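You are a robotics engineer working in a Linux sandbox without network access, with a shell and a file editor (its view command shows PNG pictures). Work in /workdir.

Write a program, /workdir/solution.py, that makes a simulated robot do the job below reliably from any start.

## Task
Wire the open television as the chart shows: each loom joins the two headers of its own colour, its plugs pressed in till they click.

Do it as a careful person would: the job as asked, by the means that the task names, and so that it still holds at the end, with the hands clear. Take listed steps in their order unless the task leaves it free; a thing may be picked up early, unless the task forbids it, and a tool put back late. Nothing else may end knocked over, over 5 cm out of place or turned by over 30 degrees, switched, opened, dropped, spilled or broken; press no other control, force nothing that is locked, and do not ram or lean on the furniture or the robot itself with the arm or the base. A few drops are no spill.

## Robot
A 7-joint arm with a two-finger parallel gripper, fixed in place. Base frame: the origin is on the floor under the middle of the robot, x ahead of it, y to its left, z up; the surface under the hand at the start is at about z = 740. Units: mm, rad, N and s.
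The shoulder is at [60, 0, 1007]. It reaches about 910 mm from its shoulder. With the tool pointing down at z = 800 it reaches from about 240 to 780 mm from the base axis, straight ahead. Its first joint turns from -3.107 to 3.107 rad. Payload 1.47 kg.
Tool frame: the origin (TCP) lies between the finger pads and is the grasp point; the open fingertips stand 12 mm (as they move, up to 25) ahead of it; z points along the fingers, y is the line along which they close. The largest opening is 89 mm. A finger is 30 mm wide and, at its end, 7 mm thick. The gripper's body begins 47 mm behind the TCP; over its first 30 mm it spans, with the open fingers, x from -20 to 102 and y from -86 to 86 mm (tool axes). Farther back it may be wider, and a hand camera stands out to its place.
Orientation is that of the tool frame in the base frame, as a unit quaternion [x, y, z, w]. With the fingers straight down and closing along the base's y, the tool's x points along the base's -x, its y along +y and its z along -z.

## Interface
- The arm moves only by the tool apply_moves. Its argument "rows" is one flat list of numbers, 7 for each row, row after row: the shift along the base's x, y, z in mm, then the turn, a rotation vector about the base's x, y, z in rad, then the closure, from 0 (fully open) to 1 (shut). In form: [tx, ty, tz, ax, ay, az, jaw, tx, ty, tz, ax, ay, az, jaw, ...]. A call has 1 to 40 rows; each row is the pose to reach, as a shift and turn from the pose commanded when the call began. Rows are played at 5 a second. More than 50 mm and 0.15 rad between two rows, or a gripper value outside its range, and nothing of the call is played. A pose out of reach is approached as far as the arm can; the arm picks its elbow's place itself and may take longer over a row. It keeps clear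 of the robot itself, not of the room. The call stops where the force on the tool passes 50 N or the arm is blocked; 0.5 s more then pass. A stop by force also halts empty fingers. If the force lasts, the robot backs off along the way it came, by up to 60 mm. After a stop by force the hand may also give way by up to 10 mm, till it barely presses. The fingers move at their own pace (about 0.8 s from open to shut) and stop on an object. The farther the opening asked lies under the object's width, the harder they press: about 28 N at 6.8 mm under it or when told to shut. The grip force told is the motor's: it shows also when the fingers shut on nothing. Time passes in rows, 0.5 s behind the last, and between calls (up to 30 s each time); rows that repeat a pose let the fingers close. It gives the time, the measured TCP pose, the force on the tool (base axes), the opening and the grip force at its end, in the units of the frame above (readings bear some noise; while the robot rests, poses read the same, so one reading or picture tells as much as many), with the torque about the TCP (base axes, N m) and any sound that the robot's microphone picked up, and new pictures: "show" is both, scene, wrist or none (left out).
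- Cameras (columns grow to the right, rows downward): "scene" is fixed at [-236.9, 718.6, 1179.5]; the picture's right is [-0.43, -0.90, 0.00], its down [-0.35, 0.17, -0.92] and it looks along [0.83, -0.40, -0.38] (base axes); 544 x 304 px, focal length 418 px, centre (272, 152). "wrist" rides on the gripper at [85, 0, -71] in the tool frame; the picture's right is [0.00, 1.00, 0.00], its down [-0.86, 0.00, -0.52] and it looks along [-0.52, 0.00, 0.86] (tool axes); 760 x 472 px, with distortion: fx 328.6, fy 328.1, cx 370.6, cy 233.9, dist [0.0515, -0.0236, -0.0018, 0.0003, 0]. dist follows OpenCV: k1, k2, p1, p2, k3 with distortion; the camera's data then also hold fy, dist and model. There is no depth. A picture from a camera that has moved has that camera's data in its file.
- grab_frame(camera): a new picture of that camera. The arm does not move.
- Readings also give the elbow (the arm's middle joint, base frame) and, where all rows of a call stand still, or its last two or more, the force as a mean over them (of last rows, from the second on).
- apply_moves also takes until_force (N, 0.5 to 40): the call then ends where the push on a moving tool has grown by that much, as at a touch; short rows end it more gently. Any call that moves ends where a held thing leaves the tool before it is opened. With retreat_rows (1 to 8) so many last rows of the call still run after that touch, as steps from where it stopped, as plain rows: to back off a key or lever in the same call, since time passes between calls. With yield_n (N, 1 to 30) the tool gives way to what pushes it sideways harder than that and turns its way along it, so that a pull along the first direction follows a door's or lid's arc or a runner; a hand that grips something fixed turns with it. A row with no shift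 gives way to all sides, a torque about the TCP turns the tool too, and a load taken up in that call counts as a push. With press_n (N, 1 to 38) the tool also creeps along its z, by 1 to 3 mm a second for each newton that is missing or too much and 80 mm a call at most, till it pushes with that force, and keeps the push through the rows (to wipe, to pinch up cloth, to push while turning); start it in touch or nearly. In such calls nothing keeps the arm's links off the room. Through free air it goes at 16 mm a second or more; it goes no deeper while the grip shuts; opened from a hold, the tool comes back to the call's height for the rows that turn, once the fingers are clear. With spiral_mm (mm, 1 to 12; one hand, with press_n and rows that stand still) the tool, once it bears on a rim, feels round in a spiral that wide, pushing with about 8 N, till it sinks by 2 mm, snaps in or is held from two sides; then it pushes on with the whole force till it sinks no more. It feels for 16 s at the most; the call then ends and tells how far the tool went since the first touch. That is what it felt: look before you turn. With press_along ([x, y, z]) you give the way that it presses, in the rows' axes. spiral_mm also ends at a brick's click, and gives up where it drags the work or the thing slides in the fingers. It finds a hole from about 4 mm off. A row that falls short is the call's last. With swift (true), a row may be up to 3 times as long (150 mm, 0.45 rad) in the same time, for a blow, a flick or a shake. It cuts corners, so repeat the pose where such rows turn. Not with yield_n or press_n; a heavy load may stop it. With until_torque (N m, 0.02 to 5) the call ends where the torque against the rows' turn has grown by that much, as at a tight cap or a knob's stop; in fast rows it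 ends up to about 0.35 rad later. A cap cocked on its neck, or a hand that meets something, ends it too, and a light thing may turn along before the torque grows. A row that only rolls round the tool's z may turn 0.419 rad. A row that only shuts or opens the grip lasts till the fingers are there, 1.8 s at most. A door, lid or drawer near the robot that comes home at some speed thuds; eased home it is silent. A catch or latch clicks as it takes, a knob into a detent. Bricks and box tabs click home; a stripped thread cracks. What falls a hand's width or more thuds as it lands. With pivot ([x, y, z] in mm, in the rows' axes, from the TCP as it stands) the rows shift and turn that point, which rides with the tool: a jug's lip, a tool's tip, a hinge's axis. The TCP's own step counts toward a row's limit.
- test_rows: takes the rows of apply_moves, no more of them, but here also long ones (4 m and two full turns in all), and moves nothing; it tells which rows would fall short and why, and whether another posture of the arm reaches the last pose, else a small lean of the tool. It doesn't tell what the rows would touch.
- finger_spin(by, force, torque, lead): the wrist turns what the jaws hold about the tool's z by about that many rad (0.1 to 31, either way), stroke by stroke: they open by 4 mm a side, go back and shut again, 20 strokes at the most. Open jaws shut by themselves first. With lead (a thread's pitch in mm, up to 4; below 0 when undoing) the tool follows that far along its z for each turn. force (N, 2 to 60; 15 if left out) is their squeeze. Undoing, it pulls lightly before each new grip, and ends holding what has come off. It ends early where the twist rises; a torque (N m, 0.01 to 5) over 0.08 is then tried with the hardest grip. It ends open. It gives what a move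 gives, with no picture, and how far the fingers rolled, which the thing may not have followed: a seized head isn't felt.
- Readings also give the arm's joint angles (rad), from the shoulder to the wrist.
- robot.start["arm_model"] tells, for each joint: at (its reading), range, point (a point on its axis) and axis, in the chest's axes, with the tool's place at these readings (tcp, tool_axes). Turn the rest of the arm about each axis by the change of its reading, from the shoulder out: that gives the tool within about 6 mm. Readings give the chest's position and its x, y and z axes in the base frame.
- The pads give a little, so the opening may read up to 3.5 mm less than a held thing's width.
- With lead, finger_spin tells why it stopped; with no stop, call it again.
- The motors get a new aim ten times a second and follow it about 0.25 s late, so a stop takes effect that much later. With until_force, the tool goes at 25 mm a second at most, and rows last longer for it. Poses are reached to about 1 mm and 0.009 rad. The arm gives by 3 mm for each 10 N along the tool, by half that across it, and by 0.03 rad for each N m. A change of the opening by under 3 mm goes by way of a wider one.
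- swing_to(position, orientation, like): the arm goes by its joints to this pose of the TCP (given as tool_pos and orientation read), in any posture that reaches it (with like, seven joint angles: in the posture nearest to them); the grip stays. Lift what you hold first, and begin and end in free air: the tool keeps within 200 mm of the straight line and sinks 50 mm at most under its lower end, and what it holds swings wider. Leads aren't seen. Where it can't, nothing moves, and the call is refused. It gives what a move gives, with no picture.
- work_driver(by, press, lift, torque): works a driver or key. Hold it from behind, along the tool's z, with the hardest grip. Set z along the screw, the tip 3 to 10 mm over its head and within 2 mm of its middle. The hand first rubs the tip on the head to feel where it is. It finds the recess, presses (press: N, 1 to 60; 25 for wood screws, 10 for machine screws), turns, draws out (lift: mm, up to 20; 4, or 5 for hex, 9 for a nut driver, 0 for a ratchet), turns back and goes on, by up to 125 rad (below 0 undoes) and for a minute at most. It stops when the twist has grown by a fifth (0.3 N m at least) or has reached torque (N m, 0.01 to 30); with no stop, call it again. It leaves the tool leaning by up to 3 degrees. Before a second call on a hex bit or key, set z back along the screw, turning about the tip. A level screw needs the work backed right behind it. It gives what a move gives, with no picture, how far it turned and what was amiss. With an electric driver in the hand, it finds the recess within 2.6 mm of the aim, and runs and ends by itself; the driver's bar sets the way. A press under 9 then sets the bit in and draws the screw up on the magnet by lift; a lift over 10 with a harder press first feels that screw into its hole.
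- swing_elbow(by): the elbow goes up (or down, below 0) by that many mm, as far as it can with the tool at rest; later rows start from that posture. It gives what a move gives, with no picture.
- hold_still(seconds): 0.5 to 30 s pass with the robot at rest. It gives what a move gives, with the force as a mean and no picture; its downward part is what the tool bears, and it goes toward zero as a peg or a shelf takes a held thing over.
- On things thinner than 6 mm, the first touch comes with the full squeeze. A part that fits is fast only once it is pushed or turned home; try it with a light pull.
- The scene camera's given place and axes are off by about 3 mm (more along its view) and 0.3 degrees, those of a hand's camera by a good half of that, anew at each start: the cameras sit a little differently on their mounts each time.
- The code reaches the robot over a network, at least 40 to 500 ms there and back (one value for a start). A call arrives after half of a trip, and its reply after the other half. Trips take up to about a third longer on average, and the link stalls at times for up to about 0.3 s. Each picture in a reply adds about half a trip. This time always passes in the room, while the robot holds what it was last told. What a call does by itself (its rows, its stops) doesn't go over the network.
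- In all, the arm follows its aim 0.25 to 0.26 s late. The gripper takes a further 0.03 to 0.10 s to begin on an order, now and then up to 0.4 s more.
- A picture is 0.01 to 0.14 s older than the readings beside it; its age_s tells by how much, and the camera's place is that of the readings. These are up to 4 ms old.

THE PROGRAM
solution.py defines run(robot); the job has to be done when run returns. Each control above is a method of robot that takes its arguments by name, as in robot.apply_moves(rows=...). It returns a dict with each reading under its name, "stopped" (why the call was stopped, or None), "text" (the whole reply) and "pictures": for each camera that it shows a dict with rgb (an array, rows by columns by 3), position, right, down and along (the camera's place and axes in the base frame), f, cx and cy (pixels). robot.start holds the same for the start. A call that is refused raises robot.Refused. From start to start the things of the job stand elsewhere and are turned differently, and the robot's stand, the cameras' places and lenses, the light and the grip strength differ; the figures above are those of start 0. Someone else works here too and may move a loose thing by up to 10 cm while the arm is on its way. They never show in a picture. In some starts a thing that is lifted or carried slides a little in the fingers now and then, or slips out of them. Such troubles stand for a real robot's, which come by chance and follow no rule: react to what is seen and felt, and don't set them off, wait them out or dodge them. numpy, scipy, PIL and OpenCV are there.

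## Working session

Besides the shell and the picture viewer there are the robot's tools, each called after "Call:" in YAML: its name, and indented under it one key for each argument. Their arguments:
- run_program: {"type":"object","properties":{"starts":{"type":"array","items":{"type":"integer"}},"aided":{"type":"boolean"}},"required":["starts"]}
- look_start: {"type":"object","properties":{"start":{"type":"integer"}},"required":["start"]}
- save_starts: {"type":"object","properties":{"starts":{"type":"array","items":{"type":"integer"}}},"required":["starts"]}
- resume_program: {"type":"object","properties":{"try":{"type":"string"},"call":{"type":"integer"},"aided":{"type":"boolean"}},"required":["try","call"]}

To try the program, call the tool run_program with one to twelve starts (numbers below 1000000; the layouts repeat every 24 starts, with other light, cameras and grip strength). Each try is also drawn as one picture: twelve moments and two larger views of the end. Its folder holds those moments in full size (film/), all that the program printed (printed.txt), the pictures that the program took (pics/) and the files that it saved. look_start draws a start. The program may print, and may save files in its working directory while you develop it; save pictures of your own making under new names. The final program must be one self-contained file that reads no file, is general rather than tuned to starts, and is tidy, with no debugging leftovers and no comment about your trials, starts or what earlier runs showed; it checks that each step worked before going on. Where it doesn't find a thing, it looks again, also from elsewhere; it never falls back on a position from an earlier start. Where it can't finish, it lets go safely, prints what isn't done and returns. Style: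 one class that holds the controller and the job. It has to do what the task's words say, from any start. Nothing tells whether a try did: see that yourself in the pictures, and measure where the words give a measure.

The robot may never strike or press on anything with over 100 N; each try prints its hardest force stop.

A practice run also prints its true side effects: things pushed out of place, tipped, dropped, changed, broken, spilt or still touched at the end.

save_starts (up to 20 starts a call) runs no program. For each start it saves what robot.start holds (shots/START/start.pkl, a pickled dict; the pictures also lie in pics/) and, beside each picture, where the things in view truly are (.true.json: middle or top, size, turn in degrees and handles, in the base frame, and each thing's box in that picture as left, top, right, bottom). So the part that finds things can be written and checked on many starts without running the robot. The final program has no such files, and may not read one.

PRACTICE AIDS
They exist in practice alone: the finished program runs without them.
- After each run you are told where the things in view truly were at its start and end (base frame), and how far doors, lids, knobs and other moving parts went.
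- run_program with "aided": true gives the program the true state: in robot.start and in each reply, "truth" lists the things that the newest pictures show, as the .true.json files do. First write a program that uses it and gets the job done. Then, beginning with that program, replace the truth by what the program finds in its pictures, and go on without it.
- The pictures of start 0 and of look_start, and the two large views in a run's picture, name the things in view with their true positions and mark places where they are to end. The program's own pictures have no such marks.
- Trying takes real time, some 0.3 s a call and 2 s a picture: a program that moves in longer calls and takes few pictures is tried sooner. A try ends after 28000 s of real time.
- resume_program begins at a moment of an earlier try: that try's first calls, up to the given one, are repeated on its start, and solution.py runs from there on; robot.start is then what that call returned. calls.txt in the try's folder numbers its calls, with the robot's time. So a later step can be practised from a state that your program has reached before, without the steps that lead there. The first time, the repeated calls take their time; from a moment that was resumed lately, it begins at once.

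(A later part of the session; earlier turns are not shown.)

```bash
cd /workdir && cat src/50_grip.py src/60_ctrl.py src/65_know.py
```

```text
# ------------------------------------------------------------------------------------------- holds

def seat_pose(colour, header, way):
    """The pose of a plug that is home in a header, its lead toward the chart (way 0) or away (way 1)."""
    return pose(about("z", np.pi * way), (*HEADERS[colour][header], SEAT_Z))


def heading_of(plug):
    """The turn about the vertical that a plug would have if it were stood up the shortest way."""
    return np.arctan2(plug[..., 1, 0] - plug[..., 0, 1], plug[..., 0, 0] + plug[..., 1, 1])


def plug_points(colour, plug):
    return carry(plug, grid(np.linspace(-0.5, 0.5, 7) * WIDTH[colour], (-4.5, 0, 4.5), (-8, -4, 3, 10)))


def width_grips():
    """Ways to hold a plug by its narrow sides: the tool's pose in the plug's frame, and a cost for each."""
    side, pitch, shift, depth = grid((1, -1), np.radians(np.arange(-180, 180, 7.5)), np.arange(-12, 13, 3),
                                     (0.5, 3, 5.5)).T
    grips = (pose(about("x", pitch) @ about("z", side * np.pi / 2) @ DOWN, BODY)
             @ pose(place=np.column_stack([-shift, 0 * shift, depth - TIP])))
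    face = carry(inverse(grips), BODY + grid((0,), np.linspace(-4, 4, 5), np.linspace(-6.5, 6.5, 14)))
    held = ((abs(face[..., 0]) < 13) & (face[..., 2] < TIP)).mean(1)
    cost = 10 * np.maximum(0.7 - held, 0) + (shift / 9) ** 2 + 0.1 * abs(depth - 3)
    return grips[held > 0.4], cost[held > 0.4]


def finger_gap(tools, inner, opening, points):
    """For each tool pose, how far the points stay off the fingers as these come down and close in."""
    points = points[np.linalg.norm(points - carry(tools, (0, 0, TIP)).mean(0), axis=1) < 65]
    if not len(points):
        return np.full(len(tools), 50.0)
    local = (points - tools[:, None, :3, 3]).astype(np.float32) @ tools[:, :3, :3].astype(np.float32)
    x, y, z = abs(local[..., 0]), abs(local[..., 1]), local[..., 2]
    return np.min([np.maximum(np.maximum(x - half, z - front), np.maximum(inner / 2 - y, y - outer)).min(1)
                   for half, _, outer, _, front in finger_sections(opening)[:3]], 0)


def hanging_arc(colour, held, free):
    """The way of a held plug from where its loom lies at rest to where the free plug just lifts off."""
    offset = (free - held) * (1, 1, 0)
    spread = np.linalg.norm(offset)
    stretched = spread + 0.33 * (LENGTH[colour] - spread)
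    share = np.linspace(0, 1, 13)[:, None]
    rise = share * np.arccos(min(0.6 * spread, 110) / stretched)
    radius = spread + (stretched - spread) * share
    level = np.minimum(radius * np.cos(rise), spread + 5 * share)
    return held + offset - unit(offset) * level + UP * (radius * np.sin(rise) + share * (free - held)[2])


# ----------------------------------------------------------------------------------------- the job

class TelevisionWirer:
    """Drives the arm and its hand camera, and wires the set loom by loom."""

    def __init__(self, robot):
        self.robot = robot
        self.reply = robot.start
        self.opening = FULL_OPENING
        self.random = np.random.default_rng(0)
        self.bench = pose(place=(0, 0, TABLE_Z))
        self.mount = make_view(robot.start["pictures"]["wrist"], self.tool_in_base).camera
        self.relief = cv2.dilate(fixed_relief(), np.ones((3, 3)))
        self.ground = cv2.erode(fixed_relief(), np.ones((5, 5)))
        self.balance = np.ones(3)
        self.heard, self.views = [], []
        self.looms, self.seated = {}, {colour: {} for colour in WIDTH}

    # ------------------------------------------------------------------------------------ moving

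    @property
    def tool_in_base(self):
        return pose(Rotation.from_quat(self.reply["orientation"]).as_matrix(), self.reply["tool_pos"])

    @property
    def tool(self):
        return inverse(self.bench) @ self.tool_in_base

    @property
    def shoulder(self):
        return carry(inverse(self.bench), SHOULDER)

    def reachable(self, tools, slack=0.0):
        span, _ = arm_posture(tools, self.shoulder)
        ends = carry(self.bench @ tools, [(0, 0, TIP), (110, 0, -80)])
        return (span < REACH - slack) & (span > 230) & (np.linalg.norm(ends[..., :2], axis=-1).min(-1) > 230)

    def wrist_now(self):
        """The last joint's angle as arm_posture tells it, on the side of its stop where it truly is."""
        joint = self.reply["joint angles"][6]
        return joint + wrap(arm_posture(self.tool, self.shoulder)[1] - joint)

    def turn_between(self, start, goal, wrist):
        """The turn about the vertical from pose to pose that keeps the last joint off its stop."""
        before, after = (arm_posture(tool, self.shoulder)[1] for tool in (start, goal))
        roll = np.where(abs(wrap(after - before)) < 0.12, wrap(after - before), after - wrist)
        return wrap(lean_and_heading(goal)[1] - lean_and_heading(start)[1] + roll) - roll

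    def note(self, reply):
        self.reply = reply
        if reply.get("heard"):
            self.heard.append(str(reply["heard"]))

    def play(self, tools, show="none", **options):
        """Go through the poses, a row for each; False if the arm stopped on the way."""
        for first in range(0, len(tools), 40):
            now, aims = self.tool_in_base, self.bench @ np.asarray(tools[first:first + 40])
            rows = np.column_stack([aims[:, :3, 3] - now[:3, 3], rotvec(aims[:, :3, :3] @ now[:3, :3].T),
                                    np.full(len(aims), 1 - self.opening / FULL_OPENING)])
            self.note(self.robot.apply_moves(rows=rows.ravel().tolist(),
                                             show=show if first + 40 >= len(tools) else "none", **options))
            if self.reply["stopped"] or "out of reach" in self.reply["text"]:
                return False
        return True

    def blend(self, start, goal, turn, shares):
        """Poses between two poses, with the given turn about the vertical in all."""
        (lean, heading), (last_lean, _) = lean_and_heading(start), lean_and_heading(goal)
        return pose(tool_turn(lean + np.outer(shares, last_lean - lean), heading + shares * turn),
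                    start[:3, 3] + np.outer(shares, goal[:3, 3] - start[:3, 3]))

    def paced(self, path, step, angle):
        """Rows along a path that begins at the tool, none longer than the step or the angle."""
        turns = rotvec(path[1:, :3, :3] @ np.swapaxes(path[:-1, :3, :3], 1, 2))
        shifts = np.diff(path[:, :3, 3], axis=0)
        spent = np.cumsum(np.r_[0, np.maximum(np.linalg.norm(shifts, axis=1) / step,
                                              np.linalg.norm(turns, axis=1) / angle) + 1e-6])
        marks = np.interp(np.linspace(0, spent[-1], int(spent[-1]) + 2)[1:], spent, np.arange(len(path)))
        index = np.minimum(marks.astype(int), len(path) - 2)
        share = (marks - index)[:, None]
        return pose(rot(turns[index] * share) @ path[index, :3, :3], path[index, :3, 3] + shifts[index] * share)

    def move(self, *goals, step=25.0, rest=0, **options):
        """Go straight through nearby poses, and stay for some rows at the last."""
        rows = list(self.paced(np.array([self.tool, *goals]), step, 0.12))
        return self.play(rows + rows[-1:] * rest, **options)

    def free_path(self, start, goal, turn):
        """A path between two poses in free air, bowed as far as the chart and the reach ask."""
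        shares = np.linspace(0, 1, 41)
        straight = self.blend(start, goal, turn, shares)
        bow = np.minimum(np.minimum(shares, 1 - shares) * 5, 1)[:, None]
        inward = unit((self.shoulder - straight[20, :3, 3]) * (1, 1, 0))
        bows = grid((0, 20, 50, 100, -50, -100), (0, -30, -80), (0, 30, 80))
        bows = np.outer(bows[:, 0], inward) + bows * (0, 1, 1)
        paths = shifted(straight, bows[:, None] * bow)
        room = clearance(self.relief, paths, hand_points(self.reply["opening"]))
        wanted = min(room[0, 0], room[0, -1], 30) - 2
        faults = 10 * (room < wanted).sum(1) + (~self.reachable(paths, -3)).sum(1)
        return paths[np.argmin(faults + np.linalg.norm(bows, axis=1) / 300)]

    def travel(self, goal, show="none"):
        """Take the empty hand through free air to a pose."""
        for _ in range(3):
            if abs(self.reply["joint angles"][6] - self.wrist_now()) > 0.25:
                self.raise_elbow()
            path = self.free_path(self.tool, goal, self.turn_between(self.tool, goal, self.wrist_now()))
            rows = list(self.paced(path, 60, 0.28))
            if self.play(rows + rows[-1:], show, swift=True):
                return True
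            self.raise_elbow()
        return False

    def raise_elbow(self):
        """Bring an elbow that has wandered sideways back over the arm, with the tool at rest."""
        joints = self.reply["joint angles"]
        flange = carry(self.tool_in_base, (0, 0, -HAND_LENGTH)) - SHOULDER
        like = (np.arctan2(flange[1], flange[0]), joints[1], 0, joints[3], 0, joints[5], self.wrist_now())
        try:
            self.note(self.robot.swing_to(position=list(self.reply["tool_pos"]), like=[float(q) for q in like],
                                          orientation=list(self.reply["orientation"])))
        except self.robot.Refused:
            pass

    # ----------------------------------------------------------------------------------- looking

    def view(self):
        """The hand camera's picture from the pose that the tool has now."""
        pictures = self.reply.get("pictures") or {}
        if "wrist" not in pictures:
            pictures = self.robot.grab_frame(camera="wrist")["pictures"]
        view = make_view(pictures["wrist"], self.bench)
        view.tool, view.camera = self.tool_in_base, self.mount
        for half, inner, outer, back, front in finger_sections(self.reply["opening"]):
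            for side in (1, -1):
                box = grid((-half - 1, half + 1), (side * (inner - 0.3), side * (outer + 1)), (back, front + 1))
                cv2.fillConvexPoly(view.seen, cv2.convexHull(np.rint(project(view, box)).astype(np.int32)), 0)
        view.camera = inverse(self.bench) @ view.tool @ self.mount
        develop(view, self.balance)
        return view

    def viewpoint(self, points, distance, others, wrist=None):
        """A nearby tool pose that shows the points, from another side than the other views do."""
        count, target = 2500, (points.min(0) + points.max(0)) / 2
        draw = self.random.uniform
        lean = self.random.normal(0, 0.22, (count, 3)) * (1, 1, 0)
        turn = tool_turn(lean, draw(-np.pi, np.pi, count))
        sight = unit(np.column_stack([draw(-0.6, 0.6, count), draw(-0.5, 0.05, count), np.ones(count)]))
        local = carry(self.mount, sight * distance * draw(0.9, 1.25, (count, 1)))
        tools = pose(turn, target - np.einsum("nij,nj->ni", turn, local))
        hand = hand_points(FULL_OPENING)
        _, joint = arm_posture(tools, self.shoulder)
        good = (self.reachable(tools, 8) & (abs(joint) < 2.8) & (clearance(self.relief, tools, hand) > 45)
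                & (carry(tools, hand)[..., 2].min(1) > 65))
        cameras = tools @ self.mount
        local = carry(inverse(cameras), points)
        across, down = local[..., 0] / local[..., 2], local[..., 1] / local[..., 2]
        shown = (abs(across) < 1.02) & (down > -0.64) & (down < np.where(abs(across) < 0.33, 0.6, 0.14))
        offset = cameras[:, :3, 3] - target
        side = unit(offset)
        cost = (30 * (1 - shown.mean(1)) + 12 * abs(np.arccos(side[:, 2]) - 0.47)
                + 4 * np.linalg.norm(offset, axis=1) / distance + 1.5 * np.linalg.norm(lean, axis=1)
                + abs(joint - (self.wrist_now() if wrist is None else wrist))
                + np.linalg.norm(tools[:, :3, 3] - self.tool[:3, 3], axis=1) / 250)
        for view in others:
            cost += 14 * np.maximum(0.78 - np.arccos(np.clip(side @ unit(view.camera[:3, 3] - target), -1, 1)), 0)
        return tools[good][cost[good].argmin()] if good.any() else None

    def look(self, points, distance, count, others=(), wrist=None):
        """Take more views of the points, each from its own side."""
        views = list(others)
        self.opening = FULL_OPENING
        for attempt in range(count + 3):
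            goal = self.viewpoint(np.atleast_2d(points), distance, views[-3:], wrist)
            if goal is None:
                distance *= 1.3
            elif self.travel(goal, "wrist"):
                views.append(self.view())
            if len(views) == len(others) + count:
                break
        return views

    # ------------------------------------------------------------------------- finding the set

    def locate_set(self):
        """Find the television, then fit its frame and the hand camera's mount to the headers."""
        floor = pose(place=(0, 0, TABLE_Z))
        corners = grid((-150, 150), (-100, 100), (RIM_Z,))
        for _ in range(6):
            views = [make_view(picture, floor) for picture in self.reply["pictures"].values()]
            score, frame = find_set(views, (200, 0), 700, 6, np.radians(np.arange(0, 360, 5)))
            if score > 0.35:
                self.bench = floor @ frame
                views = self.look(corners, 260, 1)
                for wrist in np.sign(self.wrist_now()) * np.array([1.3, 0, -1.3]):
                    views = self.look(corners, 240, 1, views, wrist)
                if len(views) > 2 and self.fit_set(views):
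                    return True
            self.move(self.tool @ pose(about("z", -0.8 * np.sign(self.wrist_now())), (0, 0, -20)), show="both")
        return False

    def fit_set(self, views):
        bench = self.bench @ find_set(views, (0, 0), 60, 2, np.radians(np.arange(-5, 5.1, 1)))[1]
        mount = self.mount
        headers = [(colour, np.array(place)) for colour in HEADERS for place in HEADERS[colour]]

        def adopt(x):
            self.bench = bench @ pose(about("z", x[3] / 100), x[:3])
            self.mount = mount @ pose(rot(x[7:] / 300), x[4:7])
            for view in views:
                view.camera = inverse(self.bench) @ view.tool @ self.mount

        def misfit(x):
            adopt(x)
            return np.r_[np.concatenate([project(view, place) - pixel for view, place, pixel in marks]),
                         0.3 * x[2], 0.2 * x[4:]]

        x = np.zeros(10)
        for span, step in ((8, 0.4), (2, 0.2), (1, 0.1)):
            adopt(x)
            marks = []
            for view, (colour, place) in itertools.product(views, headers):
                score = rim_match(view, colour, place, span, step)
                if score is not None and score.max() > 0.25:
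                    marks.append((view, np.r_[place, RIM_Z], project(view, np.r_[place + peak(score, step), RIM_Z])))
            if len(marks) < 16:
                break
            x = least_squares(misfit, x, loss="soft_l1", f_scale=0.3).x
        if len(marks) >= 16 and np.median(abs(misfit(x))) < 0.6:
            self.balance = MAT_COLOUR / mat_colour(views)
            return True
        adopt(np.zeros(10))
        return False

    # ------------------------------------------------------------------------- knowing the looms

    def loom_points(self, colour):
        loom = self.looms[colour]
        return np.vstack([loom.lead] + [plug_points(colour, plug) for plug in loom.plugs])

    def update(self, colour, views, box=None):
        """Find a loom in the views, in the box or else near where it was."""
        if box is None:
            points = self.loom_points(colour)
            box = np.column_stack([points.min(0) - 90, points.max(0) + 90]).ravel()[:4]
        return find_loom(views, colour, box, list(self.seated[colour].values()), self.ground, self.random)

    def survey(self, box, colours):
        """Look over a part of the table for the given looms."""
        views = self.look(grid(box[:2], np.linspace(*box[2:], 3), (10,)), 300, 3)
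        for colour in colours:
            loom = self.update(colour, views, np.add(box, (-40, 40, -30, 30)))
            if loom and loom.score > 0.8 and (colour not in self.looms or not self.looms[colour].sure):
                self.looms[colour] = loom

    def study(self, colour):
        """Look closely at a loom and its neighbours; False if it isn't seen whole where it was."""
        views, points = [], self.loom_points(colour)
        for count in (3, 2, 3):
            distance = np.clip(0.75 * np.linalg.norm(np.ptp(points, axis=0)) + 70, 190, 300)
            views = self.look(points, distance, count, views)[-4:]
            loom = self.update(colour, views)
            if loom is None:
                break
            self.looms[colour] = loom
            points = self.loom_points(colour)
            if loom.sure:
                near = cKDTree(points)
                for other in self.looms:
                    if other != colour and near.query(self.loom_points(other))[0].min() < 45:
                        seen = self.update(other, views)
                        if seen and seen.sure:
                            self.looms[other] = seen
                self.views = views
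                return True
        del self.looms[colour]
        return False

    def obstacles(self, without=None):
        """Points on all plugs but the given one, and points on all leads."""
        plugs = [plug_points(colour, plug) for colour, loom in self.looms.items()
                 for plug in loom.plugs + list(self.seated[colour].values()) if plug is not without]
        return np.vstack(plugs + [np.empty((0, 3))]), np.vstack([loom.lead for loom in self.looms.values()])

    def burden(self, colour):
        """In how many places other loose looms lie over a loom."""
        points = self.loom_points(colour)
        count = 0
        for other, loom in self.looms.items():
            if other != colour and loom.plugs:
                above = self.loom_points(other)[:, None] - points
                count += ((np.linalg.norm(above[..., :2], axis=2) < 3) & (above[..., 2] > 1)).any()
        return count
```

```bash
cd /workdir && cat src/70_plan.py src/75_act.py src/80_job.py src/99_run.py dev.py
```

```text
    # ----------------------------------------------------------------------------------- planning

    def posture_cost(self, tools):
        """How awkward the tool poses are for the arm; infinite where it can't take them."""
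        span, joint = arm_posture(tools, self.shoulder)
        lean = np.arccos(np.clip(-tools[..., 2, 2], -1, 1))
        cost = 4 * lean ** 2 + 0.8 * lean + 5 * ramp(abs(joint), 2.8, 3.1) + 3 * ramp(span, REACH - 12, REACH)
        return np.where(self.reachable(tools) & (lean < 1), cost, np.inf)

    def best_picks(self, colour, plug, grips, width):
        """For each grip: the best tool pose to take the plug with it, the opening for it and the cost."""
        hard, soft = self.obstacles(plug)
        picks, openings, costs = plug @ grips, np.zeros(len(grips)), np.full(len(grips), np.inf)
        for skew in grid((0,), *[(0, -0.17, 0.17, -0.34, 0.34)] * 2):
            if np.linalg.norm(skew) > 0.4:
                continue
            opening = width + 7 + 12 * np.linalg.norm(skew)
            tools = plug @ pose(rot(skew), BODY) @ pose(place=-BODY) @ grips
            cost = self.posture_cost(tools) + 16 * dot(skew, skew) + 2 * np.linalg.norm(skew)
            cost[~self.reachable(tools @ pose(place=(0, 0, -STAND_OFF)))] = np.inf
            open_ = np.flatnonzero(cost < costs)
            if not len(open_):
                continue
            tools, cost = tools[open_], cost[open_]
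            room = np.minimum(clearance(self.relief, tools, hand_points(opening)),
                              finger_gap(tools, opening, opening, hard))
            cost += (np.where(room > 0.7, 3 * ramp(room, 3.5, 0.7), np.inf)
                     + 2 * (finger_gap(tools, width, opening, hard) < 0)
                     + 4 * ramp(finger_gap(tools, width, opening, soft), 3.5, -3))
            better = cost < costs[open_]
            index = open_[better]
            picks[index], openings[index], costs[index] = tools[better], opening, cost[better]
        return picks, openings, costs

    def seating_cost(self, colour, plug, seat, grips):
        """For each grip, how awkward it is to press the plug home with it."""
        tools, opening = seat @ grips, WIDTH[colour] + 7
        hard, _ = self.obstacles(plug)
        room = np.minimum(clearance(self.relief, tools, hand_points(opening)) - 1.5,
                          finger_gap(tools, opening, opening, hard))
        return self.posture_cost(tools) + np.where((room > 0) & self.reachable(shifted(tools, 20 * UP)),
                                                   2 * ramp(room, 2, 0), np.inf)

    def laid_out(self, colour, plug, goal):
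        """Where a loose loom's lead and far plug come to lie once the given plug stands at the goal."""
        loom = self.looms[colour]
        move = pose(about("z", heading_of(goal) - heading_of(plug)), goal[:3, 3]) @ pose(place=-plug[:3, 3])
        free = move @ next(other for other in loom.plugs if other is not plug)
        free[2, 3] = height_at(self.ground, free[:3, 3]) + 10
        return carry(move, loom.lead), free

    def landing_cost(self, colour, lead, free):
        """How hard it will be to see and take a plug, with its lead, where it is to be laid."""
        around = level_patch(free[:3, 3], 30, 30, 5).reshape(-1, 3)
        weight = np.exp(-(np.linalg.norm(around - free[:3, 3], axis=1) / 25) ** 2)
        height = height_at(self.relief, around)
        trouble = 5 * (height > BOARD_Z + 1) + 2 * (abs(height - np.median(height)) > 5) + 10 * (height > 45)
        trouble += 20 * ~inside(around, TABLE, -10) + 5 * (around[:, 1] > 115)
        if colour == "green":
            trouble += 4 * sum(inside(around, board) for board in GREEN_BOARDS)
        if colour == "white":
            trouble += 3 * (height == 20)
        if colour == "orange":
            trouble += 2 * inside(around, POWER_BOARD)
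        cost = 0
        for other, loom in self.looms.items():
            if other != colour:
                near = cKDTree(self.loom_points(other)[:, :2])
                trouble += 5 * (near.query(around[:, :2])[0] < 8)
                cost += (near.query(lead[:, :2])[0].min() < 8) * (2 if loom.plugs else 0.3)
        span, _ = arm_posture(pose(DOWN, free[:3, 3] + 60 * UP), self.shoulder)
        return cost + np.average(trouble, weights=weight) + 6 * ramp(span, REACH - 25, REACH + 60)

    def plan_seating(self, colour):
        """The cheapest way to take one of a loom's loose plugs and press it into a free header."""
        grips, grip_costs = width_grips()
        upright = grips[:, 2, 2] < -0.6
        grips, grip_costs = grips[upright], grip_costs[upright]
        plans = []
        for plug in self.looms[colour].plugs:
            picks, openings, pick_costs = self.best_picks(colour, plug, grips, WIDTH[colour])
            for header, way in itertools.product({0, 1} - set(self.seated[colour]), (0, 1)):
                seat = seat_pose(colour, header, way)
                costs = grip_costs + pick_costs + self.seating_cost(colour, plug, seat, grips)
                turns = self.turn_between(picks, seat @ grips, arm_posture(picks, self.shoulder)[1])
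                if self.seated[colour]:
                    costs += 0.3 * turns ** 2
                else:
                    costs += self.landing_cost(colour, *self.laid_out(colour, plug, seat)) + 0.1 * abs(turns)
                best = costs.argmin()
                plans.append(SimpleNamespace(colour=colour, plug=plug, width=WIDTH[colour], pick=picks[best],
                                             opening=openings[best], grip=grips[best], header=header, goal=seat,
                                             cost=costs[best]))
        return min(plans, key=lambda plan: plan.cost)

    # ----------------------------------------------------------------------------------- handling

    def settle(self, goal, show="none"):
        """Take out what error is left after a move to the goal."""
        self.play([goal] * 2)
        miss = goal[:3, 3] - self.tool[:3, 3]
        if np.linalg.norm(miss) > 0.4 or show != "none":
            self.play([shifted(goal, 0.7 * np.clip(miss, -2, 2))] * 2, show)

    def grip_to(self, opening):
        self.opening = opening
        self.play([self.tool] * 2)

    def holding(self, width):
        return width - 3.6 < self.reply["opening"] < width + 1.6

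    def let_go(self, width):
        """Open the fingers a little and draw them back and up."""
        self.grip_to(width + 7)
        back = self.tool @ pose(place=(0, 0, -20))
        self.move(*self.within_reach(np.array([back, shifted(back, 45 * UP)])), step=15)

    def take(self, plan):
        """Check from close by that the plug is still there, then go down on it and shut the fingers."""
        self.opening = plan.opening
        back = pose(place=(0, 0, -STAND_OFF))
        above = self.within_reach(shifted(plan.pick @ back, 30 * UP)[None])[0]
        if not (self.travel(above) and self.move(plan.pick @ back, rest=1, show="wrist")):
            return False
        view = self.view()
        views = showing(self.views + [view], plan.plug[:3, 3])
        poses, _ = climb(plan.plug[None], lambda poses: plug_score(views, plan.colour, poses, 0.4, self.ground),
                         self.random, (0.5, 0.4, 0.3, 0.2, 0.15), 80)
        if plug_support(view, plan.colour, poses, 0.4)[0] < 0.3:
            return False
        pick = poses[0] @ inverse(plan.plug) @ plan.pick
        self.move(pick @ pose(place=(0, 0, -18)), step=12)
        self.settle(pick @ pose(place=(0, 0, -18)))
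        self.move(pick, step=4, rest=1, until_force=3.5)
        if apart(self.tool, pick) < 3:
            self.grip_to(0)
            if self.holding(plan.width):
                return True
        self.let_go(max(plan.width, self.reply["opening"]))
        return False

    def within_reach(self, tools):
        """The poses, each leaned about its fingertips or drawn forward as little as reach and room ask."""
        tips = carry(tools, (0, 0, TIP))
        outward = unit(np.cross(tips - self.shoulder, UP))
        ways = grid(np.arange(0, 0.8, 0.04), (0, 0.08, 0.16, 0.3), (0, 15, 40, 80))
        ways = ways[np.argsort(ways @ (1, 1, 0.008))]
        out = []
        for tool, tip, axis in zip(tools, tips, outward):
            trials = pose(rot(np.outer(ways[:, 0], axis) + np.outer(ways[:, 1], (1, 0, 0))),
                          tip - np.outer(ways[:, 2], (0, 1, 0))) @ shifted(tool, -tip)
            good = self.reachable(trials, 2) & (clearance(self.relief, trials, hand_points(0)[-24:]) > 5)
            out.append(trials[good.argmax()])
        return np.array(out)

    def transfer(self, plan, goal):
        """Carry the held plug to a pose, and with it a loose loom, which is laid down as it lay."""
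        start, end = self.tool, goal @ plan.grip
        here, there = plan.plug[:3, 3], goal[:3, 3]
        free = [plug for plug in self.looms[plan.colour].plugs if plug is not plan.plug]
        if free:
            lead, landing = self.laid_out(plan.colour, plan.plug, plan.goal)
            rise = hanging_arc(plan.colour, here, free[0][:3, 3])
            fall = hanging_arc(plan.colour, plan.goal[:3, 3], landing[:3, 3])
            rise = np.vstack([here + 15 * UP, rise[rise[:, 2] > here[2] + 25]])
            fall = np.vstack([there, fall[fall[:, 2] > there[2] + 10]])[::-1]
            height = max(rise[-1, 2] + 70, fall[0, 2] + 55, 0.6 * LENGTH[plan.colour] + 70)
            self.looms[plan.colour].lead, self.looms[plan.colour].plugs = lead, [plan.goal, landing]
        else:
            rise, fall = np.array([here + 12 * UP + 0.03 * (there - here)]), np.array([there])
            height = there[2]
            rise = np.vstack([rise, (here + 0.25 * (there - here)) * (1, 1, 0) + height * UP])
            self.looms[plan.colour].plugs = [plan.goal]
        rise = shifted(start, np.vstack([rise, (*rise[-1, :2], height)]) - here)
        fall = shifted(end, np.vstack([(*fall[0, :2], height), fall]) - there)
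        across = self.blend(rise[-1], fall[0], self.turn_between(start, end, self.wrist_now()), np.linspace(0, 1, 25))
        return all(self.move(*self.within_reach(part), step=step, rest=rest) and self.holding(plan.width)
                   for part, step, rest in ((rise, 16, 0), (across, 24, 1), (fall, 12, 0)))

    def check_grip(self, plan):
        """Fit the held plug's pose in the fingers to a picture; False if it isn't seen there."""
        view = self.view()
        x, z, pitch = grid(np.arange(-7, 7.1, 1), np.arange(-5, 7.1, 1), np.radians(np.arange(-48, 49, 6))).T
        slips, best = np.column_stack([x, z, pitch]), np.zeros(3)
        held = inverse(plan.grip)
        middle = carry(held, BODY)
        for scale, blur in ((1, 0.8), (0.25, 0.3)):
            x, z, pitch = (best + scale * slips).T
            poses = pose(about("y", pitch), middle + np.column_stack([x, 0 * x, z])) @ shifted(held, -middle)
            support = plug_support(view, plan.colour, self.tool @ poses, blur)
            index = (support - 0.015 * np.sqrt(x * x + z * z + (8 * pitch) ** 2 + 1)).argmax()
            best = best + scale * slips[index]
        plan.slip, plan.support, plan.view = best, support[index], view
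        if support[index] > 0.3:
            plan.grip = inverse(poses[index])
        return support[index] > 0.3

    def press_home(self, plan):
        """Set the held plug on its header and press till it clicks."""
        for _ in range(3):
            self.check_grip(plan)
            seat = plan.goal @ plan.grip
            self.move(shifted(seat, 20 * UP), step=12)
            self.move(shifted(seat, 8.5 * UP), step=4, until_force=4)
            self.settle(shifted(seat, 8.5 * UP))
            self.heard.clear()
            self.play([self.tool] * 5, press_n=15, spiral_mm=4, press_along=[0, 0, -1])
            if any("snap" in sound for sound in self.heard):
                return True
            self.move(shifted(self.tool, 10 * UP), shifted(seat, HOVER * UP), step=10, rest=1)
            if not self.holding(plan.width):
                break
        return False

    def seat_plug(self, plan):
        if not self.take(plan):
            return
        if self.transfer(plan, shifted(plan.goal, HOVER * UP)) and self.press_home(plan):
            self.seated[plan.colour][plan.header] = plan.goal
            self.looms[plan.colour].plugs = self.looms[plan.colour].plugs[1:]
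        self.let_go(plan.width)

    # ------------------------------------------------------------------------------------ the job

    def run(self):
        if not self.locate_set():
            print("Not done: the television was not found.")
            return
        self.survey((-480, -190, -200, 200), ("yellow", "blue", "white"))
        self.survey((190, 480, -200, 200), ("orange", "green", "red"))
        tries = dict.fromkeys(WIDTH, 0)
        while True:
            todo = [colour for colour in self.looms if len(self.seated[colour]) < 2 and tries[colour] < 4]
            if not todo:
                break
            colour = min(todo, key=lambda c: (-len(self.seated[c]), self.burden(c), LENGTH[c]))
            tries[colour] += 1
            if self.study(colour):
                plan = self.plan_seating(colour)
                if np.isfinite(plan.cost):
                    self.seat_plug(plan)
                else:
                    tries[colour] += 4
        self.look(grid((-150, 150), (-100, 100), (RIM_Z,)), 240, 3)
        print({colour: len(seats) for colour, seats in self.seated.items()})



def run(robot):
    TelevisionWirer(robot).run()


# ---- DEV
import pickle as _pk, time as _tm, traceback as _tb
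np.set_printoptions(suppress=True, linewidth=200, precision=2)
class _Log:
    def __init__(s, r):
        s.r = r; s.start = r.start; s.Refused = r.Refused; s.n = 0; s.t0 = _tm.time(); s.tc = 0
        s.f = open('log.pkl', 'wb'); s.put('start', {}, r.start)
    def put(s, name, kw, o):
        who = [f.name for f in _tb.extract_stack() if f.filename.endswith('solution.py')]
        _pk.dump(dict(n=s.n, call=name, kw=kw, o=o, who=who), s.f); s.f.flush()
    def __getattr__(s, name):
        def f(**kw):
            t = _tm.time(); o = getattr(s.r, name)(**kw); s.tc += _tm.time() - t
            s.n += 1; s.put(name, kw, o)
            if 'out of reach' in o['text'] or (o.get('stopped') and not any(k in kw for k in ('press_n',))):
                print('  !call', s.n, [l[:60] for l in o['text'].split('\n') if 'out of reach' in l or 'stopped' in l])
            if o.get('heard') and o['heard'] != 'snap': print('  !call', s.n, 'heard', o['heard'])
            return o
        return f
def _yt(P): return '(%.0f %.0f %.0f y%.0f t%.0f)' % (*P[:3, 3], np.degrees(heading_of(P)), np.degrees(np.arccos(np.clip(P[2, 2], -1, 1))))
def _say(*a): print('%4d %4.0fs' % (_L.n, _W.reply['time']), *a)
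def _state(tag, **kw):
    _pk.dump(dict(n=_L.n, tag=tag, looms=_W.looms, seated=_W.seated, bench=_W.bench, mount=_W.mount, balance=_W.balance, **kw), _S); _S.flush()
def _bare(p): return SimpleNamespace(**{k: v for k, v in vars(p).items() if k != 'view'})
def _after(name, f):
    if not hasattr(TelevisionWirer, name): return
    g = getattr(TelevisionWirer, name)
    def h(s, *a, **k):
        r = g(s, *a, **k); f(s, r, *a, **k); return r
    setattr(TelevisionWirer, name, h)
def _lm(s, c): return c + (' %s %.2f ' % ('sure' if s.looms[c].sure else 'UNSURE', s.looms[c].score) + ' '.join(map(_yt, s.looms[c].plugs)) if c in s.looms else ' LOST')
def _plan(s, p, *a):
    if p is None: return _say('no plan')
    g = inverse(p.grip); m = carry(g, BODY)
    _say('plan', p.colour, _yt(p.plug), '->', _yt(p.goal), 'cost %.1f pitch %.0f shift %.0f depth %.1f open %.0f lean %.0f q7 %.1f>%.1f' % (p.cost, np.degrees(np.arctan2(g[0, 2], -g[2, 2])), m[0], TIP - m[2], p.opening - p.width, np.degrees(np.arccos(-p.pick[2, 2])), arm_posture(p.pick, s.shoulder)[1], arm_posture(p.goal @ p.grip, s.shoulder)[1]))
    _state('plan', plan=_bare(p))
_after('locate_set', lambda s, r: _pk.dump((s.bench, s.mount), open('cal.pkl', 'wb')))
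_after('survey', lambda s, r, b, cs: (_say('survey', ' | '.join(_lm(s, c) for c in cs)), _state('survey')))
_after('study', lambda s, r, c, *a: (_say('study', _lm(s, c)), _state('study', colour=c)))
for _n in ('plan_seating', 'plan_righting', 'plan_drag'): _after(_n, _plan)
_after('take', lambda s, r, p: r or _say('TAKE FAILED'))
_after('transfer', lambda s, r, *a: r or _say('TRANSFER FAILED', s.reply['opening'], s.reply['stopped']))
_after('check_grip', lambda s, r, p: (_say('grip %.2f x %.1f z %.1f pitch %.0f op %.1f' % (p.support, *p.slip[:2], np.degrees(p.slip[2]), s.reply['opening'] - p.width)), _state('grip', plan=_bare(p), tool=s.tool)))
_after('press_home', lambda s, r, p: _say('seated' if r else 'PRESS FAILED', (s.tool @ inverse(p.grip) - p.goal)[:3, 3].round(1)))
def run(robot):
    global _L, _W, _S
    _S = open('state.pkl', 'wb')
    _L = _Log(robot); _W = TelevisionWirer(_L)
    try: _W.run()
    finally: print('real %.0f s, in calls %.0f s, cpu %.0f' % (_tm.time() - _L.t0, _L.tc, _tm.process_time()))
```

```bash
cd /workdir && cat dv.py; cat /tmp/rod.py /tmp/b.py /tmp/c.py; cat land.py calls.py at.py; ls runs; ls
```

```text
import pickle,numpy as np,cv2,sys,time,glob,os
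from mont import mont
np.set_printoptions(suppress=True,linewidth=200,precision=2)
if os.path.exists('v/a.png'): os.remove('v/a.png')
def logs(run):
    f=open(f'runs/{run}/log.pkl','rb'); L=[]
    while 1:
        try: L.append(pickle.load(f))
        except Exception: return L
        if 'orientation' not in L[-1]['o']: L[-1]['o']={**L[-2]['o'],**L[-1]['o']}
def bgr(a): return np.ascontiguousarray(np.clip(a,0,255).astype(np.uint8)[:,:,::-1])
def save(ims,nc,f='v/a.png',s=1):
    m=mont(ims,nc)
    cv2.imwrite(f,m if s==1 else cv2.resize(m,None,fx=s,fy=s,interpolation=cv2.INTER_AREA))
class Fake:
    class Refused(Exception): pass
    def __init__(s,start): s.start=start
def wirer(L):
    import core
    return core.TelevisionWirer(Fake(L[0]['o']))
def pics(L): return [l for l in L if 'wrist' in (l['o'].get('pictures') or {})]
def views_of(W,ls):
    out=[]
    for l in ls:
        W.reply=l['o']; v=W.view(); v.n=l['n']; v.truth=l['o'].get('truth'); out.append(v)
    return out
def calibrated(run,allv=True):
    """wirer with bench+mount fitted from the log's first 4 views (cached), and all views"""
    import core
    L=logs(run); W=wirer(L); f=f'runs/{run}/cal.pkl'
    if os.path.exists(f): W.bench,W.mount=pickle.load(open(f,'rb'))
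    else:
        floor = core.pose(place=(0, 0, 740))
        vs=[core.make_view(p,floor) for p in L[0]['o']['pictures'].values()]
        W.bench=floor@core.find_set(vs,(200,0),700,6,np.radians(np.arange(0,360,5)))[1]
        assert W.fit_set(views_of(W,pics(L)[1:5])); pickle.dump((W.bench,W.mount),open(f,'wb'))
    W.balance=core.MAT_COLOUR/core.mat_colour(views_of(W,pics(L)[1:5]))
    return W,L,(views_of(W,pics(L)[1:]) if allv else None)
def ortho(V,c,hx,hy,step,tick=20,fn=np.nanmedian):
    import core,warnings
    g=core.level_patch(c,hx,hy,step);M=0;N=0
    for v in V:
        px=core.project(v,g); w=core.sample(v.seen,px)>.9
        M=M+w[...,None]*core.sample(v.rgb,px); N=N+w[...,None]
    im=bgr((M/np.maximum(N,1))[::-1])
    if tick:
        xs=[x for x in range(-700//tick*tick,700,tick) if abs(x-c[0])<=hx]; ys=[y for y in range(-400//tick*tick,400,tick) if abs(y-c[1])<=hy]
        U=lambda x:int((x-c[0]+hx)/step); Wv=lambda y:int((c[1]+hy-y)/step)
        for x in xs:
            cv2.putText(im,str(x),(U(x)-12,12),0,.35,(255,255,255))
            for y in ys: cv2.circle(im,(U(x),Wv(y)),1,(255,0,255),-1)
        for y in ys: cv2.putText(im,str(y),(0,Wv(y)+4),0,.35,(255,255,255))
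    return im
def true_plugs(W,L):
    import core
    out={}
    for l in L:
        for t in l['o'].get('truth') or []:
            if t['name'].endswith('plug'):
                P=core.inverse(W.bench)@core.pose(core.about('z',np.radians(t['yaw'])),t['centre'])
                o=out.setdefault(t['name'].split()[0],[])
                o[:]=[q for q in o if np.linalg.norm(q[0][:3,3]-P[:3,3])>6]+[(P,t['tilt'])]
    return out
def draw_plug(v,colour,P,size=150,half=22,col=(255,0,255),extra=(),gain=1):
    import core
    c=core.project(v,P[:3,3]); d=core.dot(P[:3,3]-v.camera[:3,3],v.camera[:3,2]); s=size/(2*half*v.lens[0,0]/max(d,30))
    M=np.array([[s,0,size/2-s*c[0]],[0,s,size/2-s*c[1]]])
    im=cv2.warpAffine(bgr(v.rgb*gain),M,(size,size),flags=cv2.INTER_CUBIC)
    for Q,cl in [(P,col)]+list(extra):
        if cl is None: continue
        cam=core.carry(core.inverse(Q),v.camera[:3,3])
        for i,(m,h) in enumerate(core.plug_boxes(colour)):
            for ax in range(3):
                for b,cc in ((1,-1),(-1,1),(1,1)) if i<2 else ((0,0),):
                    if i==2 and ax!=1: continue
                    e=m+h*np.sign(cam)*np.roll(np.array([[-1,b,cc],[1,b,cc]]),ax,1)
                    p=np.clip((core.project(v,core.carry(Q,e))*s+M[:,2])*16,-1e6,1e6).astype(int)
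                    cv2.line(im,tuple(map(int,p[0])),tuple(map(int,p[1])),cl if i==0 else (255,255,0),1,cv2.LINE_AA,4)
    return im
def label(im,t,y=12): cv2.putText(im,t,(2,y),0,.4,(0,0,0),3); cv2.putText(im,t,(2,y),0,.4,(255,255,255),1); return im
def yaw_tilt(P): return np.degrees([np.arctan2(P[1,0],P[0,0]),np.arccos(np.clip(P[2,2],-1,1))])
def draw_lead(im,v,P,col=(255,0,255),sup=None):
    import core
    for i,p in enumerate(core.project(v,P)):
        if abs(p).max()<3000: cv2.circle(im,(int(p[0]*16),int(p[1]*16)),16,col if sup is None or sup[i]>.25 else (0,0,0),-1,cv2.LINE_AA,4)
def states(run):
    f=open(f'runs/{run}/state.pkl','rb'); L=[]
    while 1:
        try: L.append(pickle.load(f))
        except Exception: return L
CB=dict(yellow=(0,220,220),blue=(255,90,0),white=(255,255,255),orange=(0,130,255),green=(0,230,0),red=(0,0,255))
class Map:
    def __init__(s,box=(-260,260,-210,160),k=.72):
        import core
        s.b=box;s.k=k; g=core.level_patch((np.mean(box[:2]),np.mean(box[2:]),0),np.ptp(box[:2])/2,np.ptp(box[2:])/2,1/k)
        if not hasattr(Map,'R'): Map.R=core.fixed_relief()
        h=core.height_at(Map.R,g)[::-1]; s.im=cv2.cvtColor(np.clip(h*2.6+15,0,140).astype(np.uint8),cv2.COLOR_GRAY2BGR)
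        for c in core.HEADERS:
            for x,y in core.HEADERS[c]: cv2.rectangle(s.im,s.p((x-core.WIDTH[c]/2,y-5)),s.p((x+core.WIDTH[c]/2,y+5)),tuple(.6*v for v in CB[c]),1)
    def p(s,q): return int((q[0]-s.b[0])*s.k),int((s.b[3]-q[1])*s.k)
    def line(s,P,c,t=1): cv2.polylines(s.im,[np.array([s.p(q) for q in P])],False,CB.get(c,c),t,cv2.LINE_AA)
    def plug(s,P,c,col=None,fill=True):
        import core
        q=cv2.convexHull(np.array([s.p(q) for q in core.carry(P,core.plug_corners(c))]))
        cv2.fillConvexPoly(s.im,q,col or CB[c]) if fill else cv2.polylines(s.im,[q],True,col or CB[c])
    def state(s,st):
        for c,l in st['looms'].items():
            s.line(l.lead,c,2)
            for P in l.plugs+list(st['seated'][c].values()): s.plug(P,c)
from core import *
PAR=dict(lead=2e-6,plug=1e-4,twist=1.0)
def rod_between(plug, lead, other):
    lead = lead if np.linalg.norm(lead[0] - carry(plug, LEAD_ROOT)) < np.linalg.norm(lead[-1] - carry(plug, LEAD_ROOT)) else lead[::-1]
    joints = np.vstack([plug[:3, 3], carry(plug, LEAD_ROOT), lead[2:-2:3], carry(other, LEAD_ROOT), other[:3, 3]])
    return SimpleNamespace(ends=(plug, other), links=np.diff(joints, axis=0))

def bend(rod, relief, held, path):
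    count = len(rod.links)
    turns = np.tile(held[:3, :3] @ rod.ends[0][:3, :3].T, (count, 1, 1))
    lengths = np.linalg.norm(rod.links, axis=1); lengths[[0,-1]]=0
    weights = PAR['lead'] * lengths; weights[-1] = PAR['plug']
    give = (lengths[1:] + lengths[:-1]) / 2
    differ = np.kron(np.diff(np.eye(count), axis=0), np.eye(3))
    for goal in path:
        links = np.einsum("nij,nj->ni", turns, rod.links)
        points = held[:3, 3] + np.cumsum(links, 0)
        moves = (np.tri(count)[:, None, :, None] * np.cross(np.eye(3), links[:, None]).transpose(2, 0, 1)).reshape(count, 3, -1)
        t=unit(links[1:]+links[:-1])
        K=(np.eye(3)+(PAR['twist']-1)*t[:,:,None]*t[:,None])/give[:,None,None]
        KD=(K@differ.reshape(count-1,3,-1)).reshape(differ.shape)
        stiff = differ.T @ KD + 0.006 * np.eye(3 * count)
        load = KD.T @ rotvec(turns[1:] @ np.swapaxes(turns[:-1], 1, 2)).ravel() + weights @ moves[:, 2]
        sunk = points[:, 2] - LEAD_RADIUS - height_at(relief, points)
        rows, misses = 0.02 * moves[sunk < 0, 2], 0.02 * sunk[sunk < 0]
        if goal is not None:
            rows = np.vstack([rows, 0.1 * moves[-1], np.eye(3 * count)[-3:]])
            misses = np.r_[misses, 0.1 * (points[-1] - goal[:3, 3]), rotvec(turns[-1] @ rod.ends[1][:3, :3] @ goal[:3, :3].T)]
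        step = np.linalg.solve((stiff + rows.T @ rows)[3:, 3:], -(load + rows.T @ misses)[3:])
        turns[1:] = rot(step.reshape(-1, 3) / max(abs(step).max() / 0.3, 1)) @ turns[1:]
    rod.energy=(dot(*[rotvec(turns[1:] @ np.swapaxes(turns[:-1], 1, 2))]*2)/give).sum()
    return points, turns[-1] @ rod.ends[1][:3, :3]
from dv import *
sys.path.append('/tmp'); from rod import *
H,F=pickle.load(open('/tmp/rod.pkl','rb')); R=fixed_relief()
for lead,plug,tw in [(l,p,t) for t in (.7,) for l in (0.5e-6,1e-6,2e-6,4e-6) for p in (3e-5,1e-4,2e-4,4e-4)]:
    PAR.update(lead=lead,plug=plug,twist=tw); e=[];dz=[]; t=time.time()
    for run,c,A,l,B,goal,top,B1,free,_ in H:
        P,T=bend(rod_between(A,l,B),R*0-999,pose(goal[:3,:3],top),[None]*30)
        e.append(np.linalg.norm((P[-1]-B1[:3,3])[:2])); dz.append(P[-1,2]-B1[2,3])
    print(lead,plug,tw,np.percentile(e,[25,50,75,90]).round(),np.percentile(dz,[10,50,90]).round(),'%.3f'%((time.time()-t)/len(H)))
from dv import *
sys.path.append('/tmp'); from rod import *
H,F=pickle.load(open('/tmp/rod.pkl','rb')); R=fixed_relief()
ims=[]
for tw in (.3,.7,1,1.5):
  PAR.update(lead=5e-7,plug=2e-4,twist=tw); E=[]
  for run,c,A,l,B,s0,s1,fl,B1 in F:
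    rod=rod_between(A,l,B); B0=pose(about('z',heading_of(s0)-heading_of(A)),s0[:3,3])@pose(place=-A[:3,3])@B
    m=Map(); m.line(fl,c,2); m.plug(s0,c); m.plug(s1,c); m.plug(B1,c,fill=False); es=[]
    d0=wrap(heading_of(s1)-heading_of(B0))
    for d,col in ((d0,(255,0,255)),(d0-np.sign(d0)*2*np.pi,(255,255,0))):
        sh=np.minimum(np.arange(1,41)/20,1)
        path=pose(about('z',heading_of(B0)+d*sh),B0[:3,3]+np.outer(sh,s1[:3,3]-B0[:3,3])+np.outer(np.interp(np.arange(40),(0,5,25,30),(0,40,40,0)),UP))
        P,T=bend(rod,R,s0,path); m.line(P,col); es.append((cKDTree(fl[:,:2]).query(P[:,:2])[0].max(),rod.energy,P[:,2].max()))
    E.append(min(es)[0])
    if tw==1: ims.append(label(m.im,' | '.join('e%.0f E%.2f z%.0f'%e for e in es)+' z%.0f d%.0f'%(fl[:,2].max(),np.degrees(d0))))
  print(tw,np.round(E))
save(ims,4)
from dv import *
from core import *
ims=[];E=[]
for run in sys.argv[1:]:
    S=states(run); W=wirer([pickle.load(open(f'runs/{run}/log.pkl','rb'))])
    for i,st in enumerate(S):
        if st['tag']=='plan' and len(st['looms'][st['plan'].colour].plugs)==2:
            p=st['plan']; c=p.colour; W.looms=st['looms']
            nx=[s for s in S[i+1:] if s['tag']=='study' and s['colour']==c][:1]
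            if not nx or len(nx[0]['seated'][c])!=1 or c not in nx[0]['looms']: continue
            lead,free=W.laid_out(c,p.plug,p.goal)
            m=Map(); m.state(nx[0]); m.line(lead,(255,0,255)); m.plug(free,c,(255,0,255),False)
            B=nx[0]['looms'][c].plugs[0]
            ims.append(label(m.im,'%s %d tiltA %.0f err %.0f tiltB %.0f'%(run[9:],st['n'],yaw_tilt(p.plug)[1],apart(B,free),yaw_tilt(B)[1])))
            E.append((apart(B,free),yaw_tilt(B)[1]))
print(np.percentile(E,[25,50,75,90],axis=0).T)
save(ims[:24],4)
from dv import *
from core import *
run=sys.argv[1]; L=logs(run); B=pickle.load(open(f'runs/{run}/cal.pkl','rb'))[0]
for l in L[int(sys.argv[2]):int(sys.argv[3])+1]:
    o=l['o']; T=inverse(B)@pose(Rotation.from_quat(o['orientation']).as_matrix(),o['tool_pos']); ln,h=lean_and_heading(T)
    print(l['n'],'%.0fs'%o['time'],'>'.join([w for w in l['who'] if w not in('run','h','f','put','play','<genexpr>')][-2:]),'tip',carry(T,(0,0,TIP)).round(1),'lean',np.degrees(ln[:2]).round(),'h%.0f'%np.degrees(h),'F',(B[:3,:3].T@o['wrist_force']).round(1),'op',o['opening'],'q7 %.1f'%o['joint angles'][6],o.get('heard') or '',(o['stopped'] or '')[:30],o.get('the tool went since the first touch',''))
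# at.py run:n ... -> crops of the last 4 pictures up to call n (+4) round the planned plug, with planned fingertips
from dv import *
from core import *
ims=[]
for a in sys.argv[1:]:
    run,n=a.split(':'); n=int(n); W,L,_=calibrated(run,False)
    st=[s for s in states(run) if s['tag']=='plan' and s['n']<=n][-1]; p=st['plan']
    for v in views_of(W,[l for l in pics(L) if l['n']<=st['n']+3][-4:]):
        S=380; half=45; im=draw_plug(v,p.colour,p.plug,S,half)
        c=project(v,p.plug[:3,3]); s=S/(2*half*v.lens[0,0]/dot(p.plug[:3,3]-v.camera[:3,3],v.camera[:3,2]))
        px=lambda P:np.clip((project(v,P)-c)*s+S/2,-9999,9999).astype(np.int32)
        if np.isfinite(p.cost):
          for sd in (1,-1): cv2.polylines(im,[px(carry(p.pick,[(x,sd*(p.opening/2+y),TIP) for x,y in ((-15,0),(15,0),(15,7),(-15,7))]))],True,(0,255,255))
        for lo in st['looms'].values():
            for q in px(lo.lead): cv2.circle(im,tuple(map(int,q)),1,(255,0,255),-1)
        ims.append(label(im,'%s %d'%(run,v.n)))
save(ims,4)
002_start1
004_start0
005_start0
006_start0
007_start0
008_start1
009_start1
010_start0
011_start0
012_start0
012_start4
013_start0
013_start14
013_start17
013_start2
013_start20
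013_start4
013_start5
013_start8
014_start0
014_start17
014_start5
014_start8
at.py
ba.py
ba0.pkl
build.sh
calls.py
core.py
dev.py
dv.py
ed.py
gr.py
land.py
lib0.py
mont.py
pics
py
runs
shots
solution.py
src
start0
t1.py
v
vt.py
```

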